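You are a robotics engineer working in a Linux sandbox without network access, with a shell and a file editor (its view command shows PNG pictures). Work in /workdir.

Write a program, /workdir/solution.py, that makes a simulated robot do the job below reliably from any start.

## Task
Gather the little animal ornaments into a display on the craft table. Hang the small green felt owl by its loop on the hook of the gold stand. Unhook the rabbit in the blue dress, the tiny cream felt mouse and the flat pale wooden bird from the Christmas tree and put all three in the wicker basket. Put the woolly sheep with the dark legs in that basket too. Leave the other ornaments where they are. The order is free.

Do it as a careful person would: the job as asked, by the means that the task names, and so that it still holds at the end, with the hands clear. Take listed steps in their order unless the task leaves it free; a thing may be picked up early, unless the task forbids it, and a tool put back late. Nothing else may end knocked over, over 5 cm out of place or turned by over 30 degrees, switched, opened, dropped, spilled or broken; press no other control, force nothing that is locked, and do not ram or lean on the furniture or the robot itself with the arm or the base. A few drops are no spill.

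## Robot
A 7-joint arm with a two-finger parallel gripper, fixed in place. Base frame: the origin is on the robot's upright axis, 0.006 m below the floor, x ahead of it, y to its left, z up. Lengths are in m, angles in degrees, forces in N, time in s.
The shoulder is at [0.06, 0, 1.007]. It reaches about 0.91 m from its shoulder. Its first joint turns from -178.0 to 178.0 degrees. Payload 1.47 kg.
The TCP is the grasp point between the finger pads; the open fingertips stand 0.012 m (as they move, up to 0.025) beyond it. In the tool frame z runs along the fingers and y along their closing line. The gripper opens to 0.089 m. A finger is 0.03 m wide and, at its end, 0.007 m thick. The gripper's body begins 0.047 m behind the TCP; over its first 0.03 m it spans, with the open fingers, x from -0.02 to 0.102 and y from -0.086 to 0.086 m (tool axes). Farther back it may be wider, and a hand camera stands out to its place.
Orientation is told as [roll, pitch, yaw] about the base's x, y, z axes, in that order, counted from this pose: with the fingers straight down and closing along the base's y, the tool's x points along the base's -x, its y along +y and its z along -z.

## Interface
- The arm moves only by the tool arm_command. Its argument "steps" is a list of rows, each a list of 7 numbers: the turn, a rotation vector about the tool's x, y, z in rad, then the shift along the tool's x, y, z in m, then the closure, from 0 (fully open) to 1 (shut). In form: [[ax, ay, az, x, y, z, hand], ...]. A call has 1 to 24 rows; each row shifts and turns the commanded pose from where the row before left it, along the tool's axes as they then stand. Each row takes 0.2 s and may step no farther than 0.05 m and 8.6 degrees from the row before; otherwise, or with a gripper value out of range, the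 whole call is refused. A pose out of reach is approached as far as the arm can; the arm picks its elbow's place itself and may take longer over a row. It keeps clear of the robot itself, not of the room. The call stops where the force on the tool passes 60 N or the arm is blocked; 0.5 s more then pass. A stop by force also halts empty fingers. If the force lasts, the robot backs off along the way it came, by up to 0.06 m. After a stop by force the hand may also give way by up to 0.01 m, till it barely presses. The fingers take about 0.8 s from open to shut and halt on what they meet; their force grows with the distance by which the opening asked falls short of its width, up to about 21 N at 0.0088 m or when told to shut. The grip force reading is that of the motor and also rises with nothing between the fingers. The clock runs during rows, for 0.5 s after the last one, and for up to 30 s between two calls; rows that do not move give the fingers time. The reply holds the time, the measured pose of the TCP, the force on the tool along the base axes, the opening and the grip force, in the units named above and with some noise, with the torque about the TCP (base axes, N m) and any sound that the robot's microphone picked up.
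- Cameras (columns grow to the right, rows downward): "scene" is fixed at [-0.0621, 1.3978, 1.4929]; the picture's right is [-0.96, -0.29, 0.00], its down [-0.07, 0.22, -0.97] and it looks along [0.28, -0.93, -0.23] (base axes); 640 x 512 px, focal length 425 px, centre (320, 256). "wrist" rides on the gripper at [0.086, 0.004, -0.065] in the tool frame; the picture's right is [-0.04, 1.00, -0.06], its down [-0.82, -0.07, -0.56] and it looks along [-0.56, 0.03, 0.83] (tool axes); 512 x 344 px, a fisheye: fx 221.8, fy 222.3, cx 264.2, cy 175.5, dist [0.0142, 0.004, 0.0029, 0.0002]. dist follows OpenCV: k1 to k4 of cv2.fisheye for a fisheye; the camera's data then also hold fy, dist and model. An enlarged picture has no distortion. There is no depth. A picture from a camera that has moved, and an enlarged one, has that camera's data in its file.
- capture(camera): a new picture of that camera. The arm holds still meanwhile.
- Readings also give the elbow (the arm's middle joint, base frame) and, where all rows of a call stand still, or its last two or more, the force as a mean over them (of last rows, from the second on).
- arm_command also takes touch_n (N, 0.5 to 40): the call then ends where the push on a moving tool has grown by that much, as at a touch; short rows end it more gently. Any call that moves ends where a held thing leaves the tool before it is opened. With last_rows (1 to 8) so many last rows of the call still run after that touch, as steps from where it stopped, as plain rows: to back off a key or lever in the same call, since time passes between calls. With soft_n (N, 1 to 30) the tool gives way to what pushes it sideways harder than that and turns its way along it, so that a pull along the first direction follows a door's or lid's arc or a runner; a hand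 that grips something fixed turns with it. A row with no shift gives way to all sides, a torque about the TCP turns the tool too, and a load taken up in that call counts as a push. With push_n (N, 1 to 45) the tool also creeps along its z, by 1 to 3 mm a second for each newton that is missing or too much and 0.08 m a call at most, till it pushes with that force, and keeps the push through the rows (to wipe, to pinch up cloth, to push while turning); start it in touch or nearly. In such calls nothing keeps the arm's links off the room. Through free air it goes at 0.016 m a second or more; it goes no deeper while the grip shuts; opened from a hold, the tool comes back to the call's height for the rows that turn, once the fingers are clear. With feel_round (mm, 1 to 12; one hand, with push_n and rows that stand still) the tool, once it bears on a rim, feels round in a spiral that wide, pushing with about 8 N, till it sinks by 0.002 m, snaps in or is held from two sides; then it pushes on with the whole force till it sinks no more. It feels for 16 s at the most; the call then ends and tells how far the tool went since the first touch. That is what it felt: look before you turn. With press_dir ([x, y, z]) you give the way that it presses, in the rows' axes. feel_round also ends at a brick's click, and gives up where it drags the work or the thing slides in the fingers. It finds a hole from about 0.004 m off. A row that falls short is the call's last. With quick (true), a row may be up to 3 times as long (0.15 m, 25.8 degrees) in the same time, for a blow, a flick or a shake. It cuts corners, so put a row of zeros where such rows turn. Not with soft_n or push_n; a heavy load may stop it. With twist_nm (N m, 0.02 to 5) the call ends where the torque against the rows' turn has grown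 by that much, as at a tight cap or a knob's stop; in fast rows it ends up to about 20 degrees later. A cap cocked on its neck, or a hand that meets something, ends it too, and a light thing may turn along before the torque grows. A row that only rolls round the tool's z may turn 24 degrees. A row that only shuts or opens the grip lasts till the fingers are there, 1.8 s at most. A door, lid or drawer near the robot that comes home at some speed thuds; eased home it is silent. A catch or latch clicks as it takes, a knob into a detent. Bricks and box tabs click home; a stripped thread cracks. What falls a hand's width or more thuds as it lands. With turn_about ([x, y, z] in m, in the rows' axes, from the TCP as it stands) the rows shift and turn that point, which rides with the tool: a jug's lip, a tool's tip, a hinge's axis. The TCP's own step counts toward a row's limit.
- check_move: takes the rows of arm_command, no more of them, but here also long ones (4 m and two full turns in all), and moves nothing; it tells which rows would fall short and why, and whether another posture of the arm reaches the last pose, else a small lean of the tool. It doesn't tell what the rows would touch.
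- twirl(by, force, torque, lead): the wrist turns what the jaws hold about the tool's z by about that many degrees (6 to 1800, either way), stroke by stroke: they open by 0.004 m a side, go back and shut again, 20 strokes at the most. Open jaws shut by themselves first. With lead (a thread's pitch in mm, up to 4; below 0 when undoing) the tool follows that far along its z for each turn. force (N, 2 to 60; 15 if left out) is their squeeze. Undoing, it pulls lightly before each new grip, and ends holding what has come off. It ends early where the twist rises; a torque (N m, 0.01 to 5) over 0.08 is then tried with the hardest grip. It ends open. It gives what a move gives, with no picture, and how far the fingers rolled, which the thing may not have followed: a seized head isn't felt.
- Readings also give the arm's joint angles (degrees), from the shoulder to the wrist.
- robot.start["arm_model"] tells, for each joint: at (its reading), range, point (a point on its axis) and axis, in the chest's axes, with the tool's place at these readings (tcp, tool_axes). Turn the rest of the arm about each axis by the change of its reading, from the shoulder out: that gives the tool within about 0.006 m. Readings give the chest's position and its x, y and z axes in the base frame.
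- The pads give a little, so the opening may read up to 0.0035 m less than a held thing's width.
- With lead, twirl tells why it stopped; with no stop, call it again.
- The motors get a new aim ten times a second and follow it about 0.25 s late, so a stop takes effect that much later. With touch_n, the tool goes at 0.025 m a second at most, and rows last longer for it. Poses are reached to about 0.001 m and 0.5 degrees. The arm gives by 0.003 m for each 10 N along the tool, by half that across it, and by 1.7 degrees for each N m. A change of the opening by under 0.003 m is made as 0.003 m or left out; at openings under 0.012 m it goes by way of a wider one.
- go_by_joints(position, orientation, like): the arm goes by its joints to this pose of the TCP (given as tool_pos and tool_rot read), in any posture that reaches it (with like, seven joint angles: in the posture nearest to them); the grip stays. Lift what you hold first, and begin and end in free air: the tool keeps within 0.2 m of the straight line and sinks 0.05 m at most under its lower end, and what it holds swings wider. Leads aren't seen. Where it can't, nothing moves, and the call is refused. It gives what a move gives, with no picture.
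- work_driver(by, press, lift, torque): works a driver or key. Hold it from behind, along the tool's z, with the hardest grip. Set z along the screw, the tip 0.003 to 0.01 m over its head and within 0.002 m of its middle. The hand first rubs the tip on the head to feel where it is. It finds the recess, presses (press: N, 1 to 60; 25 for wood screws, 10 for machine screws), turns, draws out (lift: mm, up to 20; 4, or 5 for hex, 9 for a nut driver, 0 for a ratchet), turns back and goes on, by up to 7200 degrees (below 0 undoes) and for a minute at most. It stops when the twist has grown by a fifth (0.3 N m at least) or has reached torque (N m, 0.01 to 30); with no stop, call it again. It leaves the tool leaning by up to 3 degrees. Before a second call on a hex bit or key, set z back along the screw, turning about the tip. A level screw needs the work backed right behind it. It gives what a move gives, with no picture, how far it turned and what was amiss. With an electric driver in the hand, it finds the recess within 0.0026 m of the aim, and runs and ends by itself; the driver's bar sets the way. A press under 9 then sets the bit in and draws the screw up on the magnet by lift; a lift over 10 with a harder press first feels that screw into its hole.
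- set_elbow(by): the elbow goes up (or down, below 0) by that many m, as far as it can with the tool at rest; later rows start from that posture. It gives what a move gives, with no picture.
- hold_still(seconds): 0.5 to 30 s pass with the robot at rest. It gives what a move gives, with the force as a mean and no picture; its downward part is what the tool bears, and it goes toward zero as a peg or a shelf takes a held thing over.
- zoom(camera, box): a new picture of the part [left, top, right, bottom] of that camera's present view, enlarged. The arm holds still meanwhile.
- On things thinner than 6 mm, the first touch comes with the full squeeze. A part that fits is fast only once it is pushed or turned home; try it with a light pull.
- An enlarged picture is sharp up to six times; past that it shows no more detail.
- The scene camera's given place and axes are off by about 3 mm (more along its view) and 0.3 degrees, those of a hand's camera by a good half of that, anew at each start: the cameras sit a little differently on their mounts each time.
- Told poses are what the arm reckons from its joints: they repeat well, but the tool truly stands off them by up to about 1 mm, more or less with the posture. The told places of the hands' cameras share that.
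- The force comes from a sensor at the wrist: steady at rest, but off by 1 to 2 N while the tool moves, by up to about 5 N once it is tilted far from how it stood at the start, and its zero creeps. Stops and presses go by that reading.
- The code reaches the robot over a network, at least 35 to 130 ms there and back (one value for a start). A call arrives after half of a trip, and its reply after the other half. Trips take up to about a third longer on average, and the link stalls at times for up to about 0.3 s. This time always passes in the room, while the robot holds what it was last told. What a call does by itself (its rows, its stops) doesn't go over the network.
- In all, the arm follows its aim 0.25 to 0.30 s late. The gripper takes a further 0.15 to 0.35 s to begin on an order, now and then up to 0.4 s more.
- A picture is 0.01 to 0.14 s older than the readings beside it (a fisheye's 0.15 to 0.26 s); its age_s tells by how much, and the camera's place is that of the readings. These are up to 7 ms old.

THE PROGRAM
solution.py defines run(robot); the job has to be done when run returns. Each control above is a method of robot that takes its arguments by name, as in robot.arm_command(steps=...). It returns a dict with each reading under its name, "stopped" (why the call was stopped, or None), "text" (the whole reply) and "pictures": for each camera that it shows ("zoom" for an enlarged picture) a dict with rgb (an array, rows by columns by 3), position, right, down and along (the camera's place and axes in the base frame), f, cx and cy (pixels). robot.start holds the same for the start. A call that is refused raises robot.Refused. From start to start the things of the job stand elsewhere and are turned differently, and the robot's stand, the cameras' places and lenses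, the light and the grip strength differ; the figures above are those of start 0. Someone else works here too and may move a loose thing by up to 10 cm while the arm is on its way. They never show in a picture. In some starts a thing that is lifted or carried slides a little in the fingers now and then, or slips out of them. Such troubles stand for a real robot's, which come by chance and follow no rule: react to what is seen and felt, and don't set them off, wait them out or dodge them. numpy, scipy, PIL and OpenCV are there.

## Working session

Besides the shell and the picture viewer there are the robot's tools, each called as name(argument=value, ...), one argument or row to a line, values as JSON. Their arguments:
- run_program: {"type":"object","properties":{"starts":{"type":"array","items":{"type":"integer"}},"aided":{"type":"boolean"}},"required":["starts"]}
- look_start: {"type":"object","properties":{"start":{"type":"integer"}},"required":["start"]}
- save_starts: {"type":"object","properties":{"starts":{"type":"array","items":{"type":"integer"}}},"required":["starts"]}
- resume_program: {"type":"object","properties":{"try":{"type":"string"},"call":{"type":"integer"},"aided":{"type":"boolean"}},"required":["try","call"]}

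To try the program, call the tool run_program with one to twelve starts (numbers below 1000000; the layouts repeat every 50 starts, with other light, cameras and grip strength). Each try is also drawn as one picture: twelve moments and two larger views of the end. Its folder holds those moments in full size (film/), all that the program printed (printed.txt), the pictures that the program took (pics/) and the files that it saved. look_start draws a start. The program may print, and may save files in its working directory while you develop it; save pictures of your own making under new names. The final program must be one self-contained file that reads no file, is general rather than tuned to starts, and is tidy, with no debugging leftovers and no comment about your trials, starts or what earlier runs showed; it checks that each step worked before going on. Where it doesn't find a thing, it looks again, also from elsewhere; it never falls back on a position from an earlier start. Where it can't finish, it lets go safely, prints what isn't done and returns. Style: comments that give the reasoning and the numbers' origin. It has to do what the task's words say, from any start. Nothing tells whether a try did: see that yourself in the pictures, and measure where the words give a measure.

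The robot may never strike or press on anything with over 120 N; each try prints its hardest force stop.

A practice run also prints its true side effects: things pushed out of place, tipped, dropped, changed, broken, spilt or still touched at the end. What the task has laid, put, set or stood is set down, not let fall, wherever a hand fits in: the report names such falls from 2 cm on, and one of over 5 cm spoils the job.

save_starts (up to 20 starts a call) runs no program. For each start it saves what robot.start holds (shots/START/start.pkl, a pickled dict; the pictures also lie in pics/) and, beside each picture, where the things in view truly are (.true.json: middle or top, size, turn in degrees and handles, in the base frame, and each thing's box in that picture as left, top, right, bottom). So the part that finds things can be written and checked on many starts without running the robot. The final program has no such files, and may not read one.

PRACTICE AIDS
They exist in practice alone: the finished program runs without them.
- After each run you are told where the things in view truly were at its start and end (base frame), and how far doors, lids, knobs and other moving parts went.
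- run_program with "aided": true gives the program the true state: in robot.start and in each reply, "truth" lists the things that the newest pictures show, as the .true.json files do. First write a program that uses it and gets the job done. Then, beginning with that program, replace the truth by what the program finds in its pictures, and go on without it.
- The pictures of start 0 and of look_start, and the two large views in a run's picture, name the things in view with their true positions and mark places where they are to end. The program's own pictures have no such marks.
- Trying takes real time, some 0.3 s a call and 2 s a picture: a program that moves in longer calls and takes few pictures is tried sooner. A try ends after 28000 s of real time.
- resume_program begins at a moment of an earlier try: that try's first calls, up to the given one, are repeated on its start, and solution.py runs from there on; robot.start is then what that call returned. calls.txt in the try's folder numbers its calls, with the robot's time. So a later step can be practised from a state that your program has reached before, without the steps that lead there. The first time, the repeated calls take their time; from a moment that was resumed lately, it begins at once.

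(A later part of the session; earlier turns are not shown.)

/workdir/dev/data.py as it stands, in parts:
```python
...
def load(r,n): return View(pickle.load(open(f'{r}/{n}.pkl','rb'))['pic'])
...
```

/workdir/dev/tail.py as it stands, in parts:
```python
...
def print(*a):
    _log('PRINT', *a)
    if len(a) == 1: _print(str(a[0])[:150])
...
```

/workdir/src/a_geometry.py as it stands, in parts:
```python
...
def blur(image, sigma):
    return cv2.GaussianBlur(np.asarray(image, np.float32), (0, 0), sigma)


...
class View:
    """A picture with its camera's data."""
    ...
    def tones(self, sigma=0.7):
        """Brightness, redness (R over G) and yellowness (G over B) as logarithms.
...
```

```bash
cd /workdir && sed -n 1,330p src/g_job.py
```

```text
# ----------------------------------------------------------------------------
# The job
# ----------------------------------------------------------------------------

# The least scores at which a thing counts as found in a close look.
LYING_LIKENESS = {"sheep": 0.55, "owl": 0.55, "mouse": 0.4, "bird": 0.4, "rabbit": 0.4, "basket": 0.45}
HANGING_LIKENESS = {"mouse": 0.5, "bird": 0.68, "rabbit": 0.33}


class Job:
    def __init__(self, robot):
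        self.arm = Arm(robot)
        self.at_tree = False
        self.table = None  # its height
        self.table_end = 15.0  # the bearing of its right end; until it is seen, where to look for it
        self.table_views, self.tree_views = [], []
        self.table_surveys = self.tree_surveys = 0
        self.basket = self.foot = None
        self.lying = {"sheep", "owl"}  # the animals to look for on the table

    # Getting about

    def unwind(self):
        """Leave the start pose, rolling the wrist toward the middle of its range."""
        arm = self.arm
        way = -np.sign(arm.joints[6])
        arm.move(arm.position + 0.3 * (self.hub() - arm.position), arm.axes @ turn(UP, 20 * way))
        arm.move(self.hub(), arm.axes @ turn(UP, 90 * way))

    def hub(self):
        """Free air over the table's near edge, higher than the stand."""
        return polar(self.table_end + 25, 0.42, 1.22)

    def pass_gate(self):
        """Beside the tree there is room to turn the hand between level and down."""
        self.arm.swing(polar(self.table_end, 0.36, 1.5), aim(self.table_end, 10))

    def face_tree(self, degrees):
        """With the arm folded, the fingers stay a hand's length short of the twigs."""
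        self.at_tree = True
        self.arm.swing(polar(degrees, 0.31, 1.51), aim(degrees, 0))

    def to_table(self):
        arm = self.arm
        arm.back_out()
        if self.at_tree:
            self.face_tree(azimuth(arm.position))
            self.pass_gate()
            self.at_tree = False
        arm.swing(self.hub(), aim(azimuth(self.hub()), 90))
        arm.straighten()

    def to_tree(self, degrees):
        if not self.at_tree:
            self.to_table()
            self.pass_gate()
        self.face_tree(degrees)

    # Finding things on the table

    def survey_table(self):
        """Picture the table from four places, other ones each time."""
        arm = self.arm
        self.to_table()
        if self.table is None:
            arm.swing(self.hub(), aim(azimuth(self.hub()) + 20 * self.table_surveys, 60))
            view, places = TableView(arm.picture()), table_places(0.75, 0.01)  # at a table's usual height
            bare = view.sample(blur(view.wood, 4), places) > 0.9
            if bare.sum() > 100:
                self.table_end = np.percentile([azimuth(place) for place in places[bare]], 1)
        start = self.table_end + (0, 20, 8)[self.table_surveys % 3]
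        self.table_surveys += 1
        views = []
        for degrees, radius, height in ((40, 0.47, 1.25), (30, 0.35, 1.15), (15, 0.47, 1.25), (5, 0.35, 1.15)):
            arm.swing(polar(start + degrees, radius, height), aim(start + degrees, 60))
            views.append(TableView(arm.picture()))
        self.table_views, self.table = views, self.table or table_height(views)
        self.basket, self.foot = (lying_candidates(views, kind, self.table)[0] for kind in ("basket", "foot"))

    def find(self, name, look):
        """The result of a close look; if there is none, that of another after a new survey."""
        for again in (not self.table_views, True):
            if again:
                self.survey_table()
            found = look()
            if found is not None:
                return found
        raise Trouble(f"the {name} was not seen on the table")

    def look_at_animal(self, kind):
        """An animal on the table and its loop, each of its likeliest places seen from two sides."""
        for guess in lying_candidates(self.table_views, kind, self.table)[:2]:
            out, pictures = azimuth(guess.middle), []
            # The hand stays nearer to the robot than the stand is, whatever it looks at.
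            over = polar(out, min(radial(guess.middle), radial(self.foot.middle) - 0.15), self.table + 0.24)
            for aside in (0.07, -0.04):
                self.arm.place_camera(over + aside * heading(out + 90), aim(out, 72))
                pictures.append(self.arm.close_up(guess.middle, 0.12))
            views = [TableView(picture) for picture in pictures]
            middle = lying_candidates(views, kind, self.table, guess.middle)[0].middle
            fits = {other: fit_lying(views, other, middle, 4 * MM) for other in self.lying}
            if fits[kind][0].likeness >= max(LYING_LIKENESS[kind], *(fit[0].likeness for fit in fits.values())):
                # A body looks much the same from either end; its loop tells which is the head.
                ways = [(fit, lying_loop([LoopView(picture) for picture in pictures], fit)) for fit in fits[kind]]
                return max(ways, key=lambda way: way[0].likeness + way[1].seen.mean())
        return None

    def look_at_basket(self):
        """Measure the basket anew, and tell which parts of its floor are taken."""
        place = self.basket.middle
        for _ in range(3):
            # From straight above, the outline is the rim. The hand leans aside, out of the way.
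            self.arm.place_camera(polar(azimuth(place), radial(place) + 0.03, self.table + 0.34),
                                  aim(azimuth(place), 75) @ turn(X, 30))
            view = TableView(self.arm.picture())
            basket = lying_candidates([view], "basket", self.table, place)[0]
            if basket.likeness < 0.25:
                break
            if distance(level(basket.middle), level(place)) < 0.03 and basket.likeness > LYING_LIKENESS["basket"]:
                # Its two ends look alike; keep calling the same one its front.
                self.basket = basket._replace(yaw=self.basket.yaw + wrap(basket.yaw - self.basket.yaw, 180))
                return taken_floor(view, self.basket, self.table)
            place = basket.middle
        return None

    def look_at_stand(self):
        foot = level(self.foot.middle) + self.table * UP
        views, out, top = [], azimuth(foot), foot + ROD[1, 2] * UP
        for aside, up in ((-0.04, 0.17), (0.05, 0.22), (0.14, 0.17)):
            self.arm.place_camera(top - 0.2 * heading(out) + aside * heading(out + 90) + up * UP,
                                  aim(out - 100 * aside, 40))
            views.append(TableView(self.arm.close_up(top, 0.13)))
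        stand = Stand(views, foot)
        return stand if stand.score > 0.7 else None

    # Taking and laying down

    def pick_up(self, kind):
        """Lift an animal off the table; give its loop in the tool's frame."""
        arm, animal = self.arm, ANIMALS[kind]
        arm.closure = 0.0
        thing, loop = self.find(kind, lambda: self.look_at_animal(kind))
        opening = min(max(animal.width, 30) * MM + 0.028, WIDEST)
        along = heading(thing.yaw)
        place = thing.middle + along * (along @ (thing.origin - thing.middle) - animal.grip * MM)
        place[2] -= PATTERNS[kind].height
        # The owl's loop has to be on the camera's side, which is up when it is hung.
        axes = table_grip(place, thing.yaw, kind != "owl", opening, self.basket, self.foot)
        down = place + hand_depth(axes, opening) * UP
        arm.closure = 1 - opening / WIDEST
        arm.swing(down + 0.12 * UP, axes)
        last_look = fit_lying([TableView(arm.close_up(thing.middle, 0.1))], kind, thing.middle, 4 * MM)[0]
        if distance(last_look.middle, thing.middle) > 0.01 or last_look.likeness < 0.6 * thing.likeness:
            raise Trouble("it no longer lies where it was seen")
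        arm.mark_way_out()
        clear = arm.feel(down + 0.05 * UP, axes)
        arm.mark_way_out()
        if not clear or arm.feel(down - 0.015 * UP) or arm.position[2] > down[2] + 0.012:
            raise Trouble("the fingers did not meet the table where it was seen")
        self.table = arm.position[2] - hand_depth(axes, opening)
        # The fingertips come forward as they shut.
        arm.move(level(arm.position) + (self.table + hand_depth(axes, 0.025) + 1.5 * MM) * UP)
        loop = loop.relative(arm.position, arm.axes)
        arm.take()
        arm.back_out()
        return loop

    def lay_in_basket(self, kind, way_round, taken):
        arm, animal = self.arm, ANIMALS[kind]
        balls = MM * (np.array(animal.balls) + [animal.grip, 0]) * [way_round, 1]
        opening, blocked = (animal.width + 11) * MM, np.zeros((0, 3))
        for _ in range(3):
            place, axes = free_spot(self.basket, self.table, np.vstack([taken, blocked]), balls, opening)
            arm.swing(place + 0.15 * UP, axes)
            arm.mark_way_out()
            if arm.feel(place + BASKET_RIM * UP, axes):
                arm.mark_way_out()
                arm.feel(place - 6 * MM * UP)
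            # It may come to rest on the other animals; a touch any higher is the wall or the rim.
            if arm.position[2] < place[2] + 0.04:
                break
            origin, R = basket_frame(self.basket, self.table)
            blocked = np.vstack([blocked, [(place - origin) @ R] * 50])
            arm.back_out()
            taken = self.find("basket", self.look_at_basket)
        else:
            raise Trouble("the hand could not get down into the basket")
        arm.let_go(opening)
        arm.back_out()
        arm.closure = 0.0
        now = self.find("basket", self.look_at_basket)
        new = [point for point in now if not (np.linalg.norm(taken - point, axis=1) < 8 * MM).any()]
        print("taken", kind, len(taken), len(now), len(new))
        if len(new) < 3:
            raise Trouble("it was not seen in the basket after letting go")

    def set_down(self):
        """Put whatever is between the fingers on a bare part of the table."""
        arm = self.arm
        arm.swing(self.hub(), aim(azimuth(self.hub()), 60))
        place = bare_spot(TableView(arm.picture()), self.table)
        arm.swing(place + 0.17 * UP, aim(azimuth(place), 85))
        arm.mark_way_out()
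        arm.feel(place)
        arm.let_go(0.06)
        self.to_table()

    # The tree

    def survey_tree(self):
        """Picture the tree's near side from four places, other ones each time."""
        arm, degrees = self.arm, self.table_end - 55
        for _ in range(3):
            self.to_tree(degrees)
            seen = foliage_bearing(View(arm.picture()))
            degrees = degrees - 20 if seen is None else seen
        up = (0, -0.04, 0.03)[self.tree_surveys % 3]
        self.tree_surveys += 1
        views = []
        for aside, height in ((0.0, 1.54), (-0.06, 1.48), (-0.12, 1.56), (-0.17, 1.5)):
            arm.swing(polar(degrees, 0.29, height + up) + aside * heading(degrees + 90),
                      aim(degrees - 150 * aside - 8, 0))
            views.append(TreeView(arm.picture([140, 0, 390, 250])))
        self.tree_views, self.pale = views, pale_places(views, polar(degrees - 5, 0.56, 1.52))

    def find_hanging(self, kind):
        """An ornament on the tree, each of its likeliest places seen from three sides."""
        arm, depth = self.arm, ANIMALS[kind].grip * MM
        for again in (not self.tree_views, True):
            if again:
                self.survey_tree()
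            for guess in hanging_candidates(self.tree_views, self.pale, kind)[:2]:
                if guess.body < HANGING_LIKENESS[kind] - 0.1:
                    continue
                out, views = azimuth(guess.knot), []
                self.to_tree(out)
                for aside, up in ((0.04, 0.0), (-0.03, 0.06), (-0.1, 0.0)):
                    arm.place_camera(guess.knot - 0.18 * heading(out) + aside * heading(out + 90) + up * UP,
                                     aim(out - 120 * aside, 0))
                    views.append(TreeView(arm.close_up(guess.knot + (0.005 - 0.6 * depth) * UP, 0.045 + 0.6 * depth)))
                thing = Hanging(views, kind, guess.knot, 8 * MM)
                if thing.body > HANGING_LIKENESS[kind] and thing.loop > 0.2:
                    return thing
        return None

    def unhook(self, thing):
        """Take an ornament by its body and draw its loop off over the twig's end."""
        arm, animal, out = self.arm, ANIMALS[thing.kind], azimuth(thing.knot)
        inward = out + wrap(thing.loop_yaw - out, 180)
        # Along the twig the way is clear of other twigs; the wrist follows that as far as it can.
        yaw = np.clip(inward, out - 40, out + 40)
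        if thing.kind == "bird":
            yaw += 0.4 * wrap(thing.plate_yaw + 90 - yaw, 180)  # it turns on its twig for the rest
        place = thing.knot - animal.grip * MM * UP - 8 * MM * heading(yaw)
        # Lifted so far, the loop has the twig at its widest part.
        lift = 13 * MM * UP
        axes = within_reach(place + lift, aim(yaw, 0), pivot=heading(yaw - 90))
        opening = {"mouse": 0.045, "bird": 0.055, "rabbit": 0.075}[thing.kind]
        arm.closure = 1 - opening / WIDEST
        arm.move(place - 0.09 * heading(yaw), axes)
        arm.mark_way_out()
        if not arm.feel(place) and distance(arm.position, place) > 5 * MM:
            raise Trouble("the hand met a twig")
        try:
            arm.take()
            arm.move(place + lift, step=4 * MM)
            if not self.draw(-0.05 * heading(inward)) or not self.draw(-0.05 * heading(yaw)):
                arm.move(place + lift, step=5 * MM)
                arm.move(place, step=4 * MM)
                raise Trouble("its loop did not come off the twig")
        except Trouble:
            arm.let_go(opening)
            raise
        arm.way_out.clear()

    def draw(self, shift):
        """Pull gently, stepping aside from whatever rubs. False if the way stays barred."""
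        arm, along = self.arm, unit(shift)
        goal, at_rest = arm.position + shift, arm.force
        for _ in range(5):
            if arm.feel(goal):
                return True
            push = arm.force - at_rest
            aside = 2 * MM * unit(push - (push @ along) * along + 0.1 * UP)
            arm.move(arm.position + aside - MM * along)
            goal = goal + aside
        return False

    # The owl

    def hang_owl(self):
        """Pick the owl up, thread its loop over the hook, and let it hang."""
        arm = self.arm
        stand = self.find("stand", self.look_at_stand)
        out, seat = azimuth(stand.tip), stand.bend - 0.012 * stand.out

        # The hand's camera sees the loop edge on. The fixed one sees its face, but sits less true
        # on its mount, so it is aligned on the stand first.
        backdrop = TableView(arm.close_up(stand.tip, 0.08, "scene"))
        offset, clarity = stand.offset_in(backdrop)
        print("scene", offset, clarity)

        def views(middle):
            wrist = LoopView(arm.close_up(middle, 0.045))
            if clarity < 0.5:
                return [wrist]
            scene = LoopView(arm.close_up(stand.tip, 0.08, "scene"), backdrop)
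            scene.eye -= offset
            return [wrist, scene]

        def measured():
            guess = loop.moved(arm.position, arm.axes)
            fit = fit_loop(views(guess.knot + guess.axes @ LOOP_MIDDLE), guess.knot, guess.axes, (6, 15, 15),
                           tilts=np.arange(-36, 37, 12))
            if fit.seen.max() < 0.4:
                raise Trouble("the loop was not seen in the hand")
            return fit.relative(arm.position, arm.axes)

        def holding(point, height):
            """The tool pose that squares the loop to the hook, with the point so high over its knot."""
            rows = grid(np.arange(-35, 36), np.arange(-20, 21))
            R = aim(out + rows[:, 0], rows[:, 1])
            square = np.abs(R @ loop.axes[:, 0] @ stand.out) + R @ loop.axes[:, 2] @ UP
            R = R[np.argmax(square + 0.3 * R[:, :, 2] @ heading(out))]
            return point - R @ (loop.knot + height * loop.axes[:, 2]), R

        loop = self.pick_up("owl")
        if loop.axes[0, 2] < 0.8 or abs(loop.axes[1, 0]) < 0.6:
```

```bash
cd /workdir && sed -n '331,$p' src/g_job.py; cat build.sh; cat dev/tail.py; cat dev/x3.py; cat dev/data.py; cat dev/pk.py; cat dev/lg.sh; cat dev/ed.py
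```

```text
            raise Trouble("it could not be taken in a way that lets it be hung")
        place, axes = holding(stand.tip + 0.025 * stand.out, 18 * MM)
        # The wrist bends over from down to level only while it stays in the arm's plane.
        arm.swing(polar(out, radial(place) - 0.2, self.table + 0.16), aim(out, 80))
        arm.straighten()
        arm.mark_way_out()
        arm.swing(polar(out, radial(place) - 0.15, place[2]), aim(out, 0))
        arm.mark_way_out()
        arm.move(place - 0.08 * axes[:, 2], axes)
        arm.mark_way_out()
        if not arm.feel(place):
            raise Trouble("the hand met something on its way to the hook")

        for _ in range(3):
            loop = measured()
            for point in stand.tip + 0.02 * stand.out, stand.tip + 0.004 * stand.out, stand.bend + 2 * MM * UP, seat:
                arm.mark_way_out()
                if not arm.feel(*holding(point, 18 * MM)):
                    break
            else:
                loop = measured()
                now = loop.moved(arm.position, arm.axes)
                miss = now.axes.T @ (seat - now.knot) - LOOP_MIDDLE
                shift, sharpness = stand.offset_in(TableView(arm.close_up(seat, 0.045)))
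                print("threaded", miss, shift, sharpness)
                if np.linalg.norm(miss[1:]) < 0.01:
                    break
            arm.back_out(keep=3)
        else:
            raise Trouble("the loop did not go over the hook")

        arm.feel(arm.position + seat - now.knot - 29 * MM * now.axes[:, 2])
        del arm.way_out[2:]
        arm.let_go(0.055)
        arm.move(arm.position - 0.1 * arm.axes[:, 2], step=0.012)
        hanging = fit_loop(views(seat - 0.012 * UP), seat - 0.03 * UP, turn(UP, stand.yaw), (15, 4.5, 4.5),
                           rolls=np.arange(-60, 61, 15))
        if hanging.seen.mean() < 0.35:
            raise Trouble("it was not seen on the hook after letting go")

    # The whole

    def gather(self, kind):
        """Bring one animal to its place from wherever it is now."""
        if not self.table_views:
            self.survey_table()
        thing = None if kind in self.lying else self.find_hanging(kind)
        if thing:
            self.unhook(thing)
        # From here on, a thing that gets lost is looked for on the table.
        self.lying.add(kind)
        if self.at_tree:
            self.to_table()
        if kind == "owl":
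            self.hang_owl()
        else:
            taken = self.find("basket", self.look_at_basket)
            self.lay_in_basket(kind, 1 if thing else np.sign(self.pick_up(kind).axes[0, 2]), taken)

    def recover(self):
        """Get back to the hub with empty fingers."""
        for _ in range(3):
            try:
                self.to_table()
                if self.arm.closure == 1 and self.arm.gap > 0.5 * MM:
                    self.set_down()
                return
            except Trouble as trouble:
                print(f"On the way back: {trouble}.")

    def attempt(self, kind):
        for _ in range(5):
            try:
                self.gather(kind)
                return True
            except Trouble as trouble:
                print(f"The {kind}: {trouble}.")
                self.recover()
                self.table_views = []
        return False


def run(robot):
    job = Job(robot)
    job.unwind()
    undone = []
    # The owl comes last, so that nothing shakes the stand once it hangs.
    for kind in ANIMALS:
        if not job.attempt(kind):
            undone.append(kind)
        job.lying.discard(kind)
    job.recover()
    print(f"Not done: the {', the '.join(undone)}." if undone else "All five animals are in their places.")
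cd /workdir; cat src/*.py > solution.py; [ "$1" = final ] || cat dev/tail.py $2 >> solution.py; python3 -c "import solution"; wc -l solution.py


# ---- development only ----
import sys as _sys, pickle as _pickle, traceback as _tb
np.set_printoptions(precision=3, suppress=True, linewidth=200)
_T = {}
_NAMES = dict(owl='felt owl ornament', sheep='felt sheep ornament', basket='wicker basket', foot='ornament display stand', mouse='felt mouse ornament', rabbit='felt rabbit ornament', bird='wooden bird ornament')
class _Spy:
    def __init__(s, robot):
        s.r = robot; s.start = robot.start; s.Refused = robot.Refused; s.n = 0; s.see(robot.start)
    def see(s, r):
        t = r.get('truth')
        if r.get('tool_pos') is not None: s.last = r
        for x in (t['things'] if isinstance(t, dict) else t or []): _T[x['name']] = x
    def __getattr__(s, name):
        def call(**kw):
            s.n += 1
            st = [f for f in _tb.extract_stack() if f.name not in ('call', 'wait', 'back_out', 'let_go', 'follow', 'move', 'feel', 'swing', 'grip', 'picture', 'close_up', 'place_camera', '<lambda>', '<dictcomp>', '<listcomp>')][-1]
            r = getattr(s.r, name)(**kw); s.see(r)
            if name in ('capture', 'zoom'):
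                pic = r['pictures']['zoom' if name == 'zoom' else kw['camera']]
                _pickle.dump(dict(pic=pic, truth=_T, p=s.last['tool_pos'], rot=s.last['tool_rot'], gap=s.last['finger_gap']), open(f"{s.n:03d}_{st.name}_{kw['camera'][0]}.pkl", 'wb'))
            else:
                extra = [l for l in r['text'].split('\n') if l.split(':')[0] not in ('t', 'tool_pos', 'tool_rot', 'ft_force', 'ft_torque', 'finger_gap', 'grip_force', 'joint angles', 'elbow', 'chest position', 'chest axes', 'mean force', "joints allow a turn about the tool's z of")]
                _log(s.n, f'{st.name}:{st.lineno}', 't%.0f' % r['t'], np.array(r['tool_pos']), np.array(r['joint angles']).round().astype(int), np.array(r['ft_force']).round(1), r['finger_gap'], r['grip_force'], *[e.replace('the force on the tool changed by as much as was asked', 'TOUCH') for e in extra])
            return r
        return call
def _log(*a): _print(*a, file=_LOG)
_print = print
def print(*a):
    _log('PRINT', *a)
    if len(a) == 1: _print(str(a[0])[:150])
def _watch(cls):
    init = cls.__init__
    def wrapped(self, *a, **k):
        init(self, *a, **k)
        if not any(f.name.endswith('_candidates') for f in _tb.extract_stack()): _show(self)
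    cls.__init__ = wrapped
def _show(f, tag=''): _log('   FIT', type(f).__name__, tag, *[f'{k}={round(float(v), 2) if isinstance(v, (float, np.floating)) else v}' for k, v in (f._asdict() if hasattr(f, '_asdict') else vars(f)).items() if np.size(v) <= 3 and not isinstance(v, list)])
for _n in ('Hanging', 'Stand'):
    if _n in globals(): _watch(globals()[_n])
def _cands(fn):
    def wrapped_candidates(*a, **k):
        c = fn(*a, **k)
        for f in c[:2]: _show(f, f'{a[1] if isinstance(a[1], str) else "far"}/{len(a[0])}')
        return c
    return wrapped_candidates
lying_candidates = _cands(lying_candidates); hanging_candidates = _cands(hanging_candidates)
def _fits(fn):
    def wrapped(*a, **k):
        c = fn(*a, **k)
        if not any(f.name.endswith('_candidates') for f in _tb.extract_stack()):
            _show(*((c[0], f'fit:{a[1]}/{len(a[0])}') if isinstance(c, list) else (c, _tb.extract_stack()[-2].name)))
        return c
    return wrapped
fit_lying = _fits(fit_lying); fit_loop = _fits(fit_loop)
_run = run
def run(robot):
    global _LOG
    _LOG = open('log.txt', 'w', buffering=1)
    try: _run(_Spy(robot))
    except Exception: _log(_tb.format_exc()); _print(_tb.format_exc()[-300:])

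def _run(robot):
    job = Job(robot); job.unwind(); job.survey_table(); arm = job.arm
    job.lying.discard('sheep') if False else None
    rnd = np.random.default_rng(int(abs(robot.start['tool_pos'][0]) * 1e4))
    for k in range(5):
        try:
            loop = job.pick_up('owl')
            t = _T['felt owl ornament']
            print('picked', t['centre'], t['yaw'], t.get('tilt'), t['foot_top_z'], 'gap', arm.gap, 'up', loop.axes[:, 2], 'normal', loop.axes[:, 0])
            spot = polar(azimuth(job.foot.middle) + rnd.uniform(8, 14), radial(job.foot.middle) - 0.13, job.table + rnd.uniform(0.13, 0.18))
            arm.swing(spot, aim(azimuth(spot) + rnd.uniform(-60, 60), rnd.uniform(50, 80)) @ turn(X, rnd.uniform(-40, 40)))
            arm.close_up(arm.position + 0.04 * arm.axes[:, 0], 0.05)
            arm.grip(0.06); arm.wait(2)
        except Trouble as e:
            print('trouble', e)
        job.recover(); job.table_views = []
    job.attempt('owl')
import glob,pickle,sys,time
for f in sorted(glob.glob('/workdir/src/*.py')): exec(compile(open(f).read(),f,'exec'))
from PIL import Image
np.set_printoptions(precision=2,suppress=True,linewidth=200)
RUNS=sorted(glob.glob('/workdir/runs/008_start*'))+[f'/workdir/runs/007_start{s}' for s in (3,5,19)]
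def load(r,n): return View(pickle.load(open(f'{r}/{n}.pkl','rb'))['pic'])
def truth(r):
    T=pickle.load(open(f'{r}/bird2.pkl','rb'))['truth'];rb=T['felt rabbit ornament']
    return T,np.array(rb['centre']),turn(UP,rb['yaw']+90)
def tile(ims,cols,name='m'):
    ims=[np.clip(i if i.ndim==3 else np.dstack([i]*3),0,255).astype(np.uint8) for i in ims]
    h=max(i.shape[0] for i in ims);w=max(i.shape[1] for i in ims)
    W=np.zeros((h*((len(ims)+cols-1)//cols),w*cols,3),np.uint8)
    for k,i in enumerate(ims): W[k//cols*h:k//cols*h+i.shape[0],k%cols*w:k%cols*w+i.shape[1]]=i
    Image.fromarray(W).save(f'/workdir/pics/{name}.png')
from data import *
# usage: pk.py cols size globs...
ims=[];n=int(sys.argv[2])
for g in sys.argv[3:]:
    for f in sorted(glob.glob('/workdir/runs/'+g+'*.pkl')):
        im=np.array(pickle.load(open(f,'rb'))['pic']['rgb'])
        k=n/max(im.shape[:2]);im=cv2.resize(im,None,fx=k,fy=k,interpolation=cv2.INTER_AREA)
        cv2.putText(im,f.split('_start')[1][:-4],(2,12),0,0.42,(255,255,0),1);ims.append(im)
tile(ims,int(sys.argv[1]))
sed -e 's/; the commanded pose now lies.*//' -e 's/stopped in row/row/' -e 's/  */ /g' /workdir/runs/$1/log.txt | grep -v '^ [ F]*\(File\|~\|self\|\^\)'
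def sub(f,*pairs):
    p='/workdir/src/'+f+'.py';s=open(p).read()
    for a,b in zip(pairs[::2],pairs[1::2]):
        assert s.count(a)==1,(s.count(a),a)
        s=s.replace(a,b)
    open(p,'w').write(s)
```

```bash
cd /workdir && for s in 58 62 65; do echo == $s; sh dev/lg.sh 021_start$s | grep -n -E 'PRINT' | cut -c1-220; ls runs/021_start$s | grep survey_table | tr '\n' ' '; echo; done
```

```text
== 58
33:PRINT picked [0.612, 0.079, 0.888] 4.0 85 [0.862, 0.914] gap 0.0151 up [ 0.961 -0.016 -0.277] normal [-0.083 -0.97 -0.231]
68:PRINT picked [0.722, 0.19, 0.882] -65.0 84 [0.856, 0.908] gap 0.0148 up [ 0.991 -0.037 0.127] normal [-0.019 -0.99 -0.138]
103:PRINT picked [0.659, 0.022, 0.885] -108.0 84 [0.859, 0.91] gap 0.0148 up [ 0.999 -0.001 -0.046] normal [-0.009 -0.987 -0.16 ]
157:PRINT trouble the owl was not seen on the table
208:PRINT trouble the owl was not seen on the table
225:PRINT scene [ 0.002 -0.001 -0.002] 0.7238118648529053
264:PRINT The owl: the owl was not seen on the table.
281:PRINT scene [ 0. -0.001 0.002] 0.7091120481491089
320:PRINT The owl: the owl was not seen on the table.
337:PRINT scene [-0. -0. 0.001] 0.7465899586677551
376:PRINT The owl: the owl was not seen on the table.
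393:PRINT scene [ 0. -0.001 0.002] 0.6977513432502747
432:PRINT The owl: the owl was not seen on the table.
449:PRINT scene [ 0.001 -0.001 0. ] 0.6939482688903809
488:PRINT The owl: the owl was not seen on the table.
008_survey_table_w.pkl 010_survey_table_w.pkl 012_survey_table_w.pkl 014_survey_table_w.pkl 016_survey_table_w.pkl 039_survey_table_w.pkl 041_survey_table_w.pkl 043_survey_table_w.pkl 045_survey_table_w.pkl 068_survey_table_w.pkl 070_survey_table_w.pkl 072_survey_table_w.pkl 074_survey_table_w.pkl 097_survey_table_w.pkl 099_survey_table_w.pkl 101_survey_table_w.pkl 103_survey_table_w.pkl 115_survey_table_w.pkl 117_survey_table_w.pkl 119_survey_table_w.pkl 121_survey_table_w.pkl 135_survey_table_w.pkl 137_survey_table_w.pkl 139_survey_table_w.pkl 141_survey_table_w.pkl 153_survey_table_w.pkl 155_survey_table_w.pkl 157_survey_table_w.pkl 159_survey_table_w.pkl 173_survey_table_w.pkl 175_survey_table_w.pkl 177_survey_table_w.pkl 179_survey_table_w.pkl 198_survey_table_w.pkl 200_survey_table_w.pkl 202_survey_table_w.pkl 204_survey_table_w.pkl 218_survey_table_w.pkl 220_survey_table_w.pkl 222_survey_table_w.pkl 224_survey_table_w.pkl 243_survey_table_w.pkl 245_survey_table_w.pkl 247_survey_table_w.pkl 249_survey_table_w.pkl 263_survey_table_w.pkl 265_survey_table_w.pkl 267_survey_table_w.pkl 269_survey_table_w.pkl 288_survey_table_w.pkl 290_survey_table_w.pkl 292_survey_table_w.pkl 294_survey_table_w.pkl 308_survey_table_w.pkl 310_survey_table_w.pkl 312_survey_table_w.pkl 314_survey_table_w.pkl 333_survey_table_w.pkl 335_survey_table_w.pkl 337_survey_table_w.pkl 339_survey_table_w.pkl 353_survey_table_w.pkl 355_survey_table_w.pkl 357_survey_table_w.pkl 359_survey_table_w.pkl 378_survey_table_w.pkl 380_survey_table_w.pkl 382_survey_table_w.pkl 384_survey_table_w.pkl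 
== 62
33:PRINT picked [0.512, 0.413, 0.894] 40.0 85 [0.868, 0.92] gap 0.0156 up [ 0.993 -0.005 -0.121] normal [-0.035 -0.97 -0.24 ]
74:PRINT picked [0.49, 0.577, 0.894] 164.0 96 [0.872, 0.916] gap 0.0115 up [ 0.987 -0.04 0.153] normal [ 0.108 -0.538 -0.836]
115:PRINT picked [0.425, 0.569, 0.892] 14.0 84 [0.866, 0.918] gap 0.0152 up [0.84 0.042 0.541] normal [ 0.039 -0.999 0.017]
150:PRINT picked [0.5, 0.507, 0.891] 117.0 85 [0.866, 0.917] gap 0.0152 up [ 0.998 -0.014 -0.069] normal [-0.028 -0.977 -0.212]
204:PRINT trouble the owl was not seen on the table
221:PRINT scene [-0.001 -0.002 0.001] 0.8782573938369751
260:PRINT The owl: the owl was not seen on the table.
277:PRINT scene [ 0. -0. 0.001] 0.8784996271133423
316:PRINT The owl: the owl was not seen on the table.
333:PRINT scene [-0. 0. -0.001] 0.8794848918914795
372:PRINT The owl: the owl was not seen on the table.
389:PRINT scene [ 0.001 0.003 -0.003] 0.8844821453094482
428:PRINT The owl: the owl was not seen on the table.
445:PRINT scene [-0.001 -0. -0.002] 0.8788313865661621
484:PRINT The owl: the owl was not seen on the table.
008_survey_table_w.pkl 010_survey_table_w.pkl 012_survey_table_w.pkl 014_survey_table_w.pkl 016_survey_table_w.pkl 039_survey_table_w.pkl 041_survey_table_w.pkl 043_survey_table_w.pkl 045_survey_table_w.pkl 072_survey_table_w.pkl 074_survey_table_w.pkl 076_survey_table_w.pkl 078_survey_table_w.pkl 105_survey_table_w.pkl 107_survey_table_w.pkl 109_survey_table_w.pkl 111_survey_table_w.pkl 134_survey_table_w.pkl 136_survey_table_w.pkl 138_survey_table_w.pkl 140_survey_table_w.pkl 152_survey_table_w.pkl 154_survey_table_w.pkl 156_survey_table_w.pkl 158_survey_table_w.pkl 172_survey_table_w.pkl 174_survey_table_w.pkl 176_survey_table_w.pkl 178_survey_table_w.pkl 197_survey_table_w.pkl 199_survey_table_w.pkl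 201_survey_table_w.pkl 203_survey_table_w.pkl 217_survey_table_w.pkl 219_survey_table_w.pkl 221_survey_table_w.pkl 223_survey_table_w.pkl 242_survey_table_w.pkl 244_survey_table_w.pkl 246_survey_table_w.pkl 248_survey_table_w.pkl 262_survey_table_w.pkl 264_survey_table_w.pkl 266_survey_table_w.pkl 268_survey_table_w.pkl 287_survey_table_w.pkl 289_survey_table_w.pkl 291_survey_table_w.pkl 293_survey_table_w.pkl 307_survey_table_w.pkl 309_survey_table_w.pkl 311_survey_table_w.pkl 313_survey_table_w.pkl 332_survey_table_w.pkl 334_survey_table_w.pkl 336_survey_table_w.pkl 338_survey_table_w.pkl 352_survey_table_w.pkl 354_survey_table_w.pkl 356_survey_table_w.pkl 358_survey_table_w.pkl 377_survey_table_w.pkl 379_survey_table_w.pkl 381_survey_table_w.pkl 383_survey_table_w.pkl 
== 65
33:PRINT picked [0.435, 0.316, 0.882] 42.0 84 [0.857, 0.906] gap 0.0156 up [0.996 0.016 0.09 ] normal [ 0.016 -1. 0.003]
74:PRINT picked [0.37, 0.49, 0.886] -179.0 85 [0.86, 0.912] gap 0.0153 up [ 0.997 -0.008 -0.076] normal [-0.026 -0.971 -0.236]
128:PRINT trouble the owl was not seen on the table
179:PRINT trouble the owl was not seen on the table
230:PRINT trouble the owl was not seen on the table
247:PRINT scene [ 0.001 0.002 -0.004] 0.7275688052177429
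286:PRINT The owl: the owl was not seen on the table.
303:PRINT scene [-0. 0.002 -0.003] 0.7344632148742676
342:PRINT The owl: the owl was not seen on the table.
359:PRINT scene [-0. 0.001 -0.001] 0.7390838861465454
398:PRINT The owl: the owl was not seen on the table.
415:PRINT scene [-0.001 0. -0.001] 0.705988347530365
454:PRINT The owl: the owl was not seen on the table.
471:PRINT scene [-0.001 0.001 -0.003] 0.6957587003707886
510:PRINT The owl: the owl was not seen on the table.
008_survey_table_w.pkl 010_survey_table_w.pkl 012_survey_table_w.pkl 014_survey_table_w.pkl 016_survey_table_w.pkl 039_survey_table_w.pkl 041_survey_table_w.pkl 043_survey_table_w.pkl 045_survey_table_w.pkl 072_survey_table_w.pkl 074_survey_table_w.pkl 076_survey_table_w.pkl 078_survey_table_w.pkl 090_survey_table_w.pkl 092_survey_table_w.pkl 094_survey_table_w.pkl 096_survey_table_w.pkl 110_survey_table_w.pkl 112_survey_table_w.pkl 114_survey_table_w.pkl 116_survey_table_w.pkl 128_survey_table_w.pkl 130_survey_table_w.pkl 132_survey_table_w.pkl 134_survey_table_w.pkl 148_survey_table_w.pkl 150_survey_table_w.pkl 152_survey_table_w.pkl 154_survey_table_w.pkl 166_survey_table_w.pkl 168_survey_table_w.pkl 170_survey_table_w.pkl 172_survey_table_w.pkl 186_survey_table_w.pkl 188_survey_table_w.pkl 190_survey_table_w.pkl 192_survey_table_w.pkl 211_survey_table_w.pkl 213_survey_table_w.pkl 215_survey_table_w.pkl 217_survey_table_w.pkl 231_survey_table_w.pkl 233_survey_table_w.pkl 235_survey_table_w.pkl 237_survey_table_w.pkl 256_survey_table_w.pkl 258_survey_table_w.pkl 260_survey_table_w.pkl 262_survey_table_w.pkl 276_survey_table_w.pkl 278_survey_table_w.pkl 280_survey_table_w.pkl 282_survey_table_w.pkl 301_survey_table_w.pkl 303_survey_table_w.pkl 305_survey_table_w.pkl 307_survey_table_w.pkl 321_survey_table_w.pkl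 323_survey_table_w.pkl 325_survey_table_w.pkl 327_survey_table_w.pkl 346_survey_table_w.pkl 348_survey_table_w.pkl 350_survey_table_w.pkl 352_survey_table_w.pkl 366_survey_table_w.pkl 368_survey_table_w.pkl 370_survey_table_w.pkl 372_survey_table_w.pkl 391_survey_table_w.pkl 393_survey_table_w.pkl 395_survey_table_w.pkl 397_survey_table_w.pkl 
```

```bash
cd /workdir/dev && python3 pk.py 4 480 '021_start58/097' '021_start58/099' '021_start58/101' '021_start58/103' '021_start62/134' '021_start62/136' '021_start62/138' '021_start62/140' '021_start65/072' '021_start65/074' '021_start65/076' '021_start65/078'
```

```text
(no output)
```

View /workdir/pics/m.png

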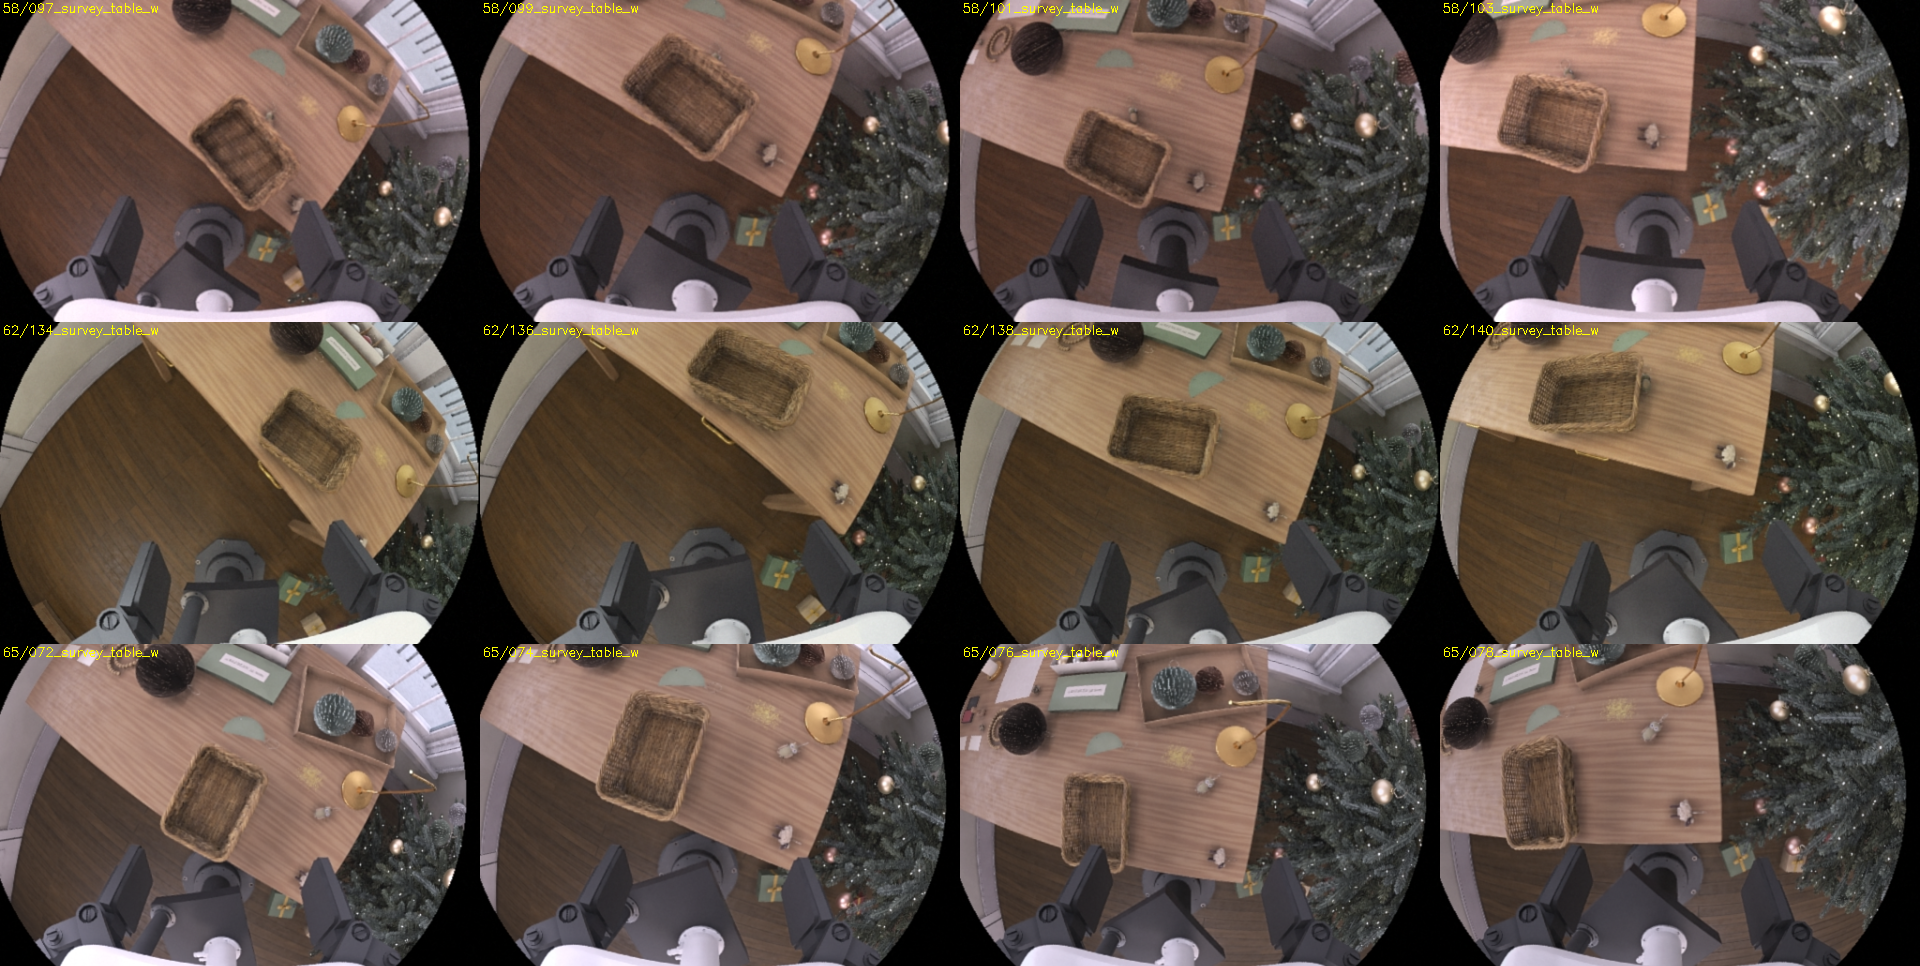

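```bash
cd /workdir && sh dev/lg.sh 021_start65 | sed -n 80,128p | grep FIT | cut -c1-200; cd dev; python3 pk.py 4 400 '021_start65/08*look_at_animal' '021_start65/0[9]*look_at_animal' '021_start65/10*look_at_animal'
```

```text
 FIT Lying basket/4 likeness=0.67 middle=[0.147 0.499 0.848] yaw=229.36 origin=[0.147 0.499 0.848]
 FIT Lying basket/4 likeness=0.39 middle=[0.06 0.943 0.857] yaw=123.12 origin=[0.06 0.943 0.857]
 FIT Lying foot/4 likeness=0.83 middle=[0.586 0.441 0.774] yaw=234.3 origin=[0.586 0.441 0.774]
 FIT Lying foot/4 likeness=0.43 middle=[0.448 0.533 0.734] yaw=320.49 origin=[0.448 0.533 0.734]
 FIT Lying owl/4 likeness=0.75 middle=[0.447 0.407 0.773] yaw=0.31 origin=[0.472 0.408 0.773]
 FIT Lying owl/4 likeness=0.71 middle=[0.363 0.221 0.767] yaw=406.21 origin=[0.38 0.239 0.767]
 FIT Lying owl/2 likeness=0.38 middle=[0.562 0.466 0.768] yaw=336.18 origin=[0.585 0.455 0.768]
 FIT Lying owl/2 likeness=0.2 middle=[0.513 0.455 0.756] yaw=78.35 origin=[0.518 0.48 0.756]
 FIT Lying fit:sheep/2 likeness=0.25 middle=[0.572 0.463 0.768] yaw=86.03 origin=[0.576 0.482 0.768]
 FIT Lying fit:owl/2 likeness=0.38 middle=[0.562 0.466 0.767] yaw=322.68 origin=[0.582 0.45 0.767]
 FIT Lying owl/2 likeness=0.68 middle=[0.365 0.222 0.766] yaw=220.04 origin=[0.346 0.205 0.766]
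 FIT Lying owl/2 likeness=0.39 middle=[0.274 0.178 0.766] yaw=208.97 origin=[0.252 0.166 0.766]
 FIT Lying fit:sheep/2 likeness=0.75 middle=[0.361 0.222 0.768] yaw=316.7 origin=[0.374 0.206 0.768]
 FIT Lying fit:owl/2 likeness=0.68 middle=[0.365 0.222 0.766] yaw=220.46 origin=[0.346 0.206 0.766]
 FIT Lying basket/4 likeness=0.66 middle=[0.149 0.498 0.848] yaw=230.55 origin=[0.149 0.498 0.848]
 FIT Lying basket/4 likeness=0.39 middle=[0.043 0.965 0.852] yaw=306.45 origin=[0.043 0.965 0.852]
 FIT Lying foot/4 likeness=0.82 middle=[0.586 0.446 0.771] yaw=297.17 origin=[0.586 0.446 0.771]
 FIT Lying foot/4 likeness=0.82 middle=[0.588 0.445 0.767] yaw=233.49 origin=[0.588 0.445 0.767]
 FIT Lying owl/4 likeness=0.75 middle=[0.446 0.406 0.773] yaw=2.33 origin=[0.472 0.407 0.773]
 FIT Lying owl/4 likeness=0.71 middle=[0.363 0.22 0.768] yaw=404.9 origin=[0.381 0.238 0.768]
 FIT Lying owl/2 likeness=0.36 middle=[0.562 0.466 0.768] yaw=335.25 origin=[0.585 0.455 0.768]
 FIT Lying owl/2 likeness=0.21 middle=[0.549 0.469 0.778] yaw=374.3 origin=[0.574 0.476 0.778]
 FIT Lying fit:sheep/2 likeness=0.27 middle=[0.568 0.464 0.764] yaw=65.72 origin=[0.578 0.481 0.764]
 FIT Lying fit:owl/2 likeness=0.37 middle=[0.562 0.466 0.769] yaw=330.27 origin=[0.584 0.453 0.769]
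 FIT Lying owl/2 likeness=0.67 middle=[0.365 0.223 0.766] yaw=220.84 origin=[0.345 0.206 0.766]
 FIT Lying owl/2 likeness=0.39 middle=[0.275 0.177 0.769] yaw=211.0 origin=[0.254 0.163 0.769]
 FIT Lying fit:sheep/2 likeness=0.75 middle=[0.361 0.222 0.768] yaw=316.91 origin=[0.373 0.207 0.768]
 FIT Lying fit:owl/2 likeness=0.68 middle=[0.365 0.223 0.766] yaw=220.06 origin=[0.346 0.206 0.766]
```

View /workdir/pics/m.png

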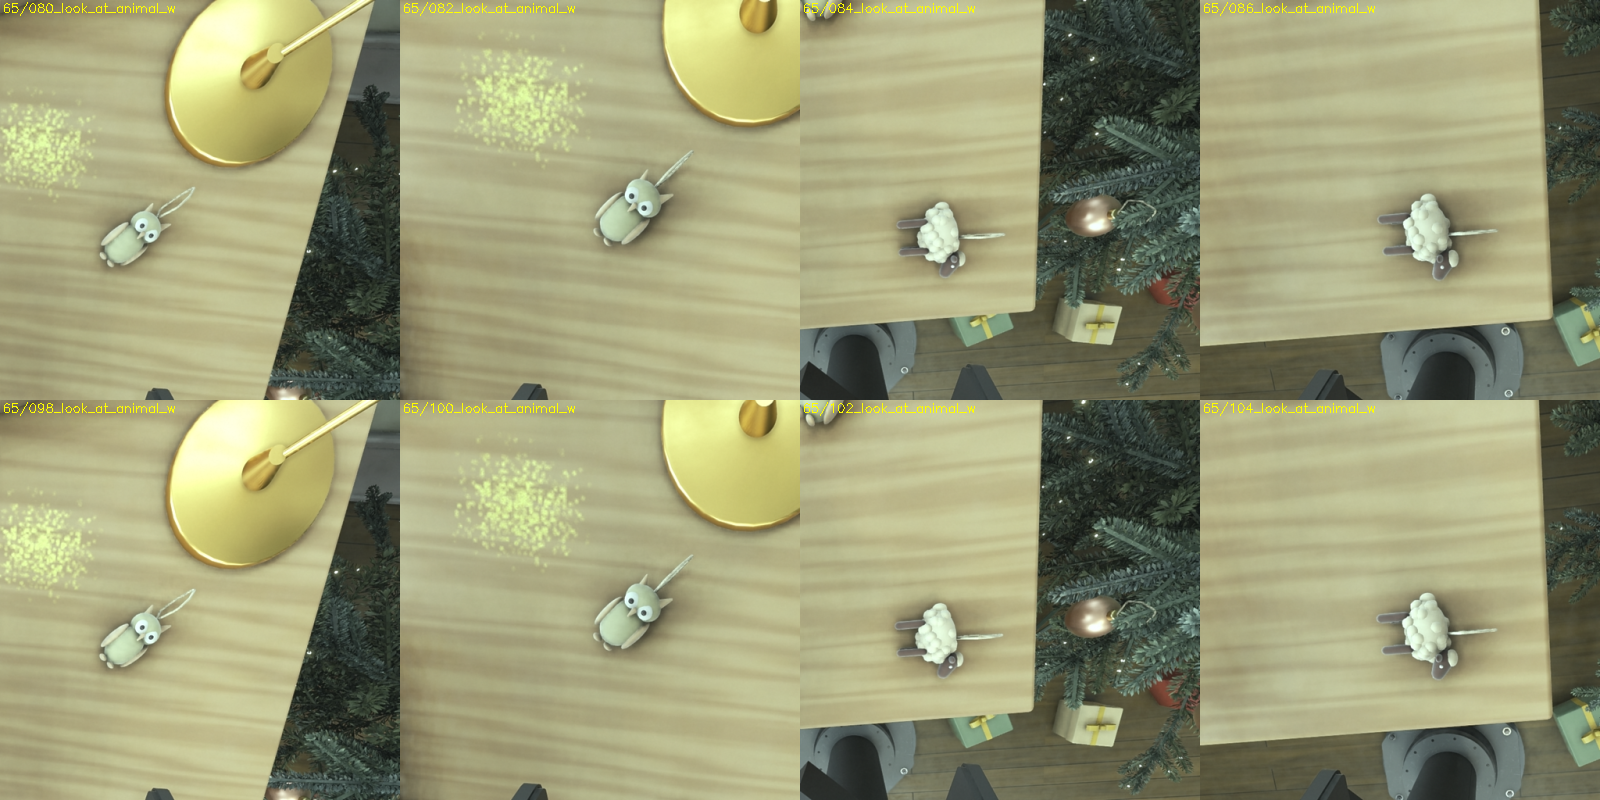

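```bash
cd /workdir/dev && cat > t_ref.py <<'E'
from data import *
import random
fs=[f for f in glob.glob('/workdir/runs/0[12]*/*.pkl') if any(k in f for k in('survey_table','look_at_animal','look_at_basket','pick_up'))]
random.seed(0);random.shuffle(fs);fs=fs[:700]+glob.glob('/workdir/runs/021_start65/08*.pkl')
out=[]
for f in fs:
    v=View(pickle.load(open(f,'rb'))['pic']);t=v.tones();b=blur(v.rgb,2)
    def ref(w,k,p):
        w=w.copy();w[-len(w)//5:]=0
        return np.median(t[w>k*np.percentile(w,p)],0)
    old=ref(b@[1.3,0,-1],.75,97)
    new=ref(np.minimum(b@[1.3,0,-1],0.55*b[...,0]),.7,95)
    # wood share under each
    sh=[(np.abs((t-r)*[.2,1,1]).max(2)<.07).mean() for r in(old,new)]
    out.append((np.abs((old-new)*[.2,1,1]).max(),f[14:],old,new,np.round(sh,2)))
out.sort(key=lambda o:-o[0])
for o in out[:14]:print(*o)
print(np.percentile([o[0] for o in out],[50,90,99]))
E
time python3 t_ref.py
```

```text
0.3409757614135742 019_start2/156_look_at_animal_w.pkl [5.08 0.06 0.53] [5.14 0.06 0.19] [0.04 0.67]
0.24515628814697266 021_start65/138_look_at_animal_w.pkl [5.19 0.01 0.5 ] [5.11 0.01 0.25] [0.07 0.85]
0.24487066268920898 021_start65/248_look_at_animal_w.pkl [5.15 0.01 0.5 ] [5.06 0.01 0.25] [0.07 0.84]
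0.24364066123962402 021_start65/383_look_at_animal_w.pkl [5.23 0.01 0.5 ] [5.14 0.01 0.25] [0.07 0.84]
0.243607759475708 021_start65/356_look_at_animal_w.pkl [5.17 0.01 0.5 ] [5.08 0.01 0.25] [0.08 0.84]
0.2436048984527588 021_start65/176_look_at_animal_w.pkl [5.19 0.01 0.5 ] [5.1  0.01 0.25] [0.08 0.84]
0.24330353736877441 021_start65/266_look_at_animal_w.pkl [5.23 0.01 0.49] [5.15 0.01 0.25] [0.07 0.84]
0.2431011199951172 021_start65/338_look_at_animal_w.pkl [5.18 0.01 0.5 ] [5.09 0.01 0.25] [0.08 0.84]
0.24304676055908203 021_start65/100_look_at_animal_w.pkl [5.23 0.01 0.49] [5.15 0.01 0.25] [0.08 0.84]
0.24300909042358398 021_start65/203_look_at_animal_w.pkl [5.22 0.01 0.49] [5.13 0.01 0.25] [0.08 0.84]
0.24295949935913086 021_start65/293_look_at_animal_w.pkl [5.18 0.01 0.49] [5.09 0.01 0.25] [0.08 0.84]
0.24287891387939453 021_start65/158_look_at_animal_w.pkl [5.17 0.01 0.49] [5.08 0.01 0.25] [0.08 0.84]
0.24265217781066895 021_start65/401_look_at_animal_w.pkl [5.25 0.01 0.49] [5.17 0.01 0.25] [0.08 0.84]
0.24259471893310547 021_start65/082_look_at_animal_w.pkl [5.24 0.01 0.49] [5.15 0.01 0.25] [0.08 0.84]
[0.   0.01 0.24]
real	0m24.149s
user	0m22.922s
sys	0m1.083s
```

```bash
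cd /workdir/dev && cat >> t_ref.py <<'E'
print()
out.sort(key=lambda o:o[4][1]-o[4][0])
for o in out[:6]:print(*o)
print([ (round(o[0],3),o[1]) for o in sorted(out,key=lambda o:-o[0]) if 0.02<o[0]<0.2][:10])
E
sed -i 's/fs\[:700\]/fs[:1500]/; s/^for o in out\[:14\].*//' t_ref.py; python3 t_ref.py
```

```text
[0.   0.01 0.24]

0.019960880279541016 010_start50/029_look_at_basket_w.pkl [4.89 0.25 0.21] [4.95 0.24 0.19] [0.2  0.16]
0.020973920822143555 010_start50/149_look_at_basket_w.pkl [4.8  0.25 0.21] [4.85 0.24 0.19] [0.19 0.16]
0.01984405517578125 010_start50/124_look_at_basket_w.pkl [4.86 0.25 0.21] [4.92 0.24 0.19] [0.19 0.16]
0.01827859878540039 010_start50/158_look_at_basket_w.pkl [4.93 0.25 0.21] [4.98 0.24 0.19] [0.19 0.16]
0.02288961410522461 021_start62/326_look_at_animal_w.pkl [4.94 0.14 0.31] [4.98 0.13 0.29] [0.46 0.44]
0.016509294509887695 019_start60/222_look_at_animal_w.pkl [5.07 0.19 0.3 ] [5.08 0.18 0.28] [0.31 0.29]
[(np.float64(0.195), '021_start65/051_look_at_animal_w.pkl'), (np.float64(0.023), '021_start62/326_look_at_animal_w.pkl'), (np.float64(0.022), '021_start62/209_look_at_animal_w.pkl'), (np.float64(0.021), '019_start53/150_look_at_basket_w.pkl'), (np.float64(0.021), '010_start50/149_look_at_basket_w.pkl')]
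```

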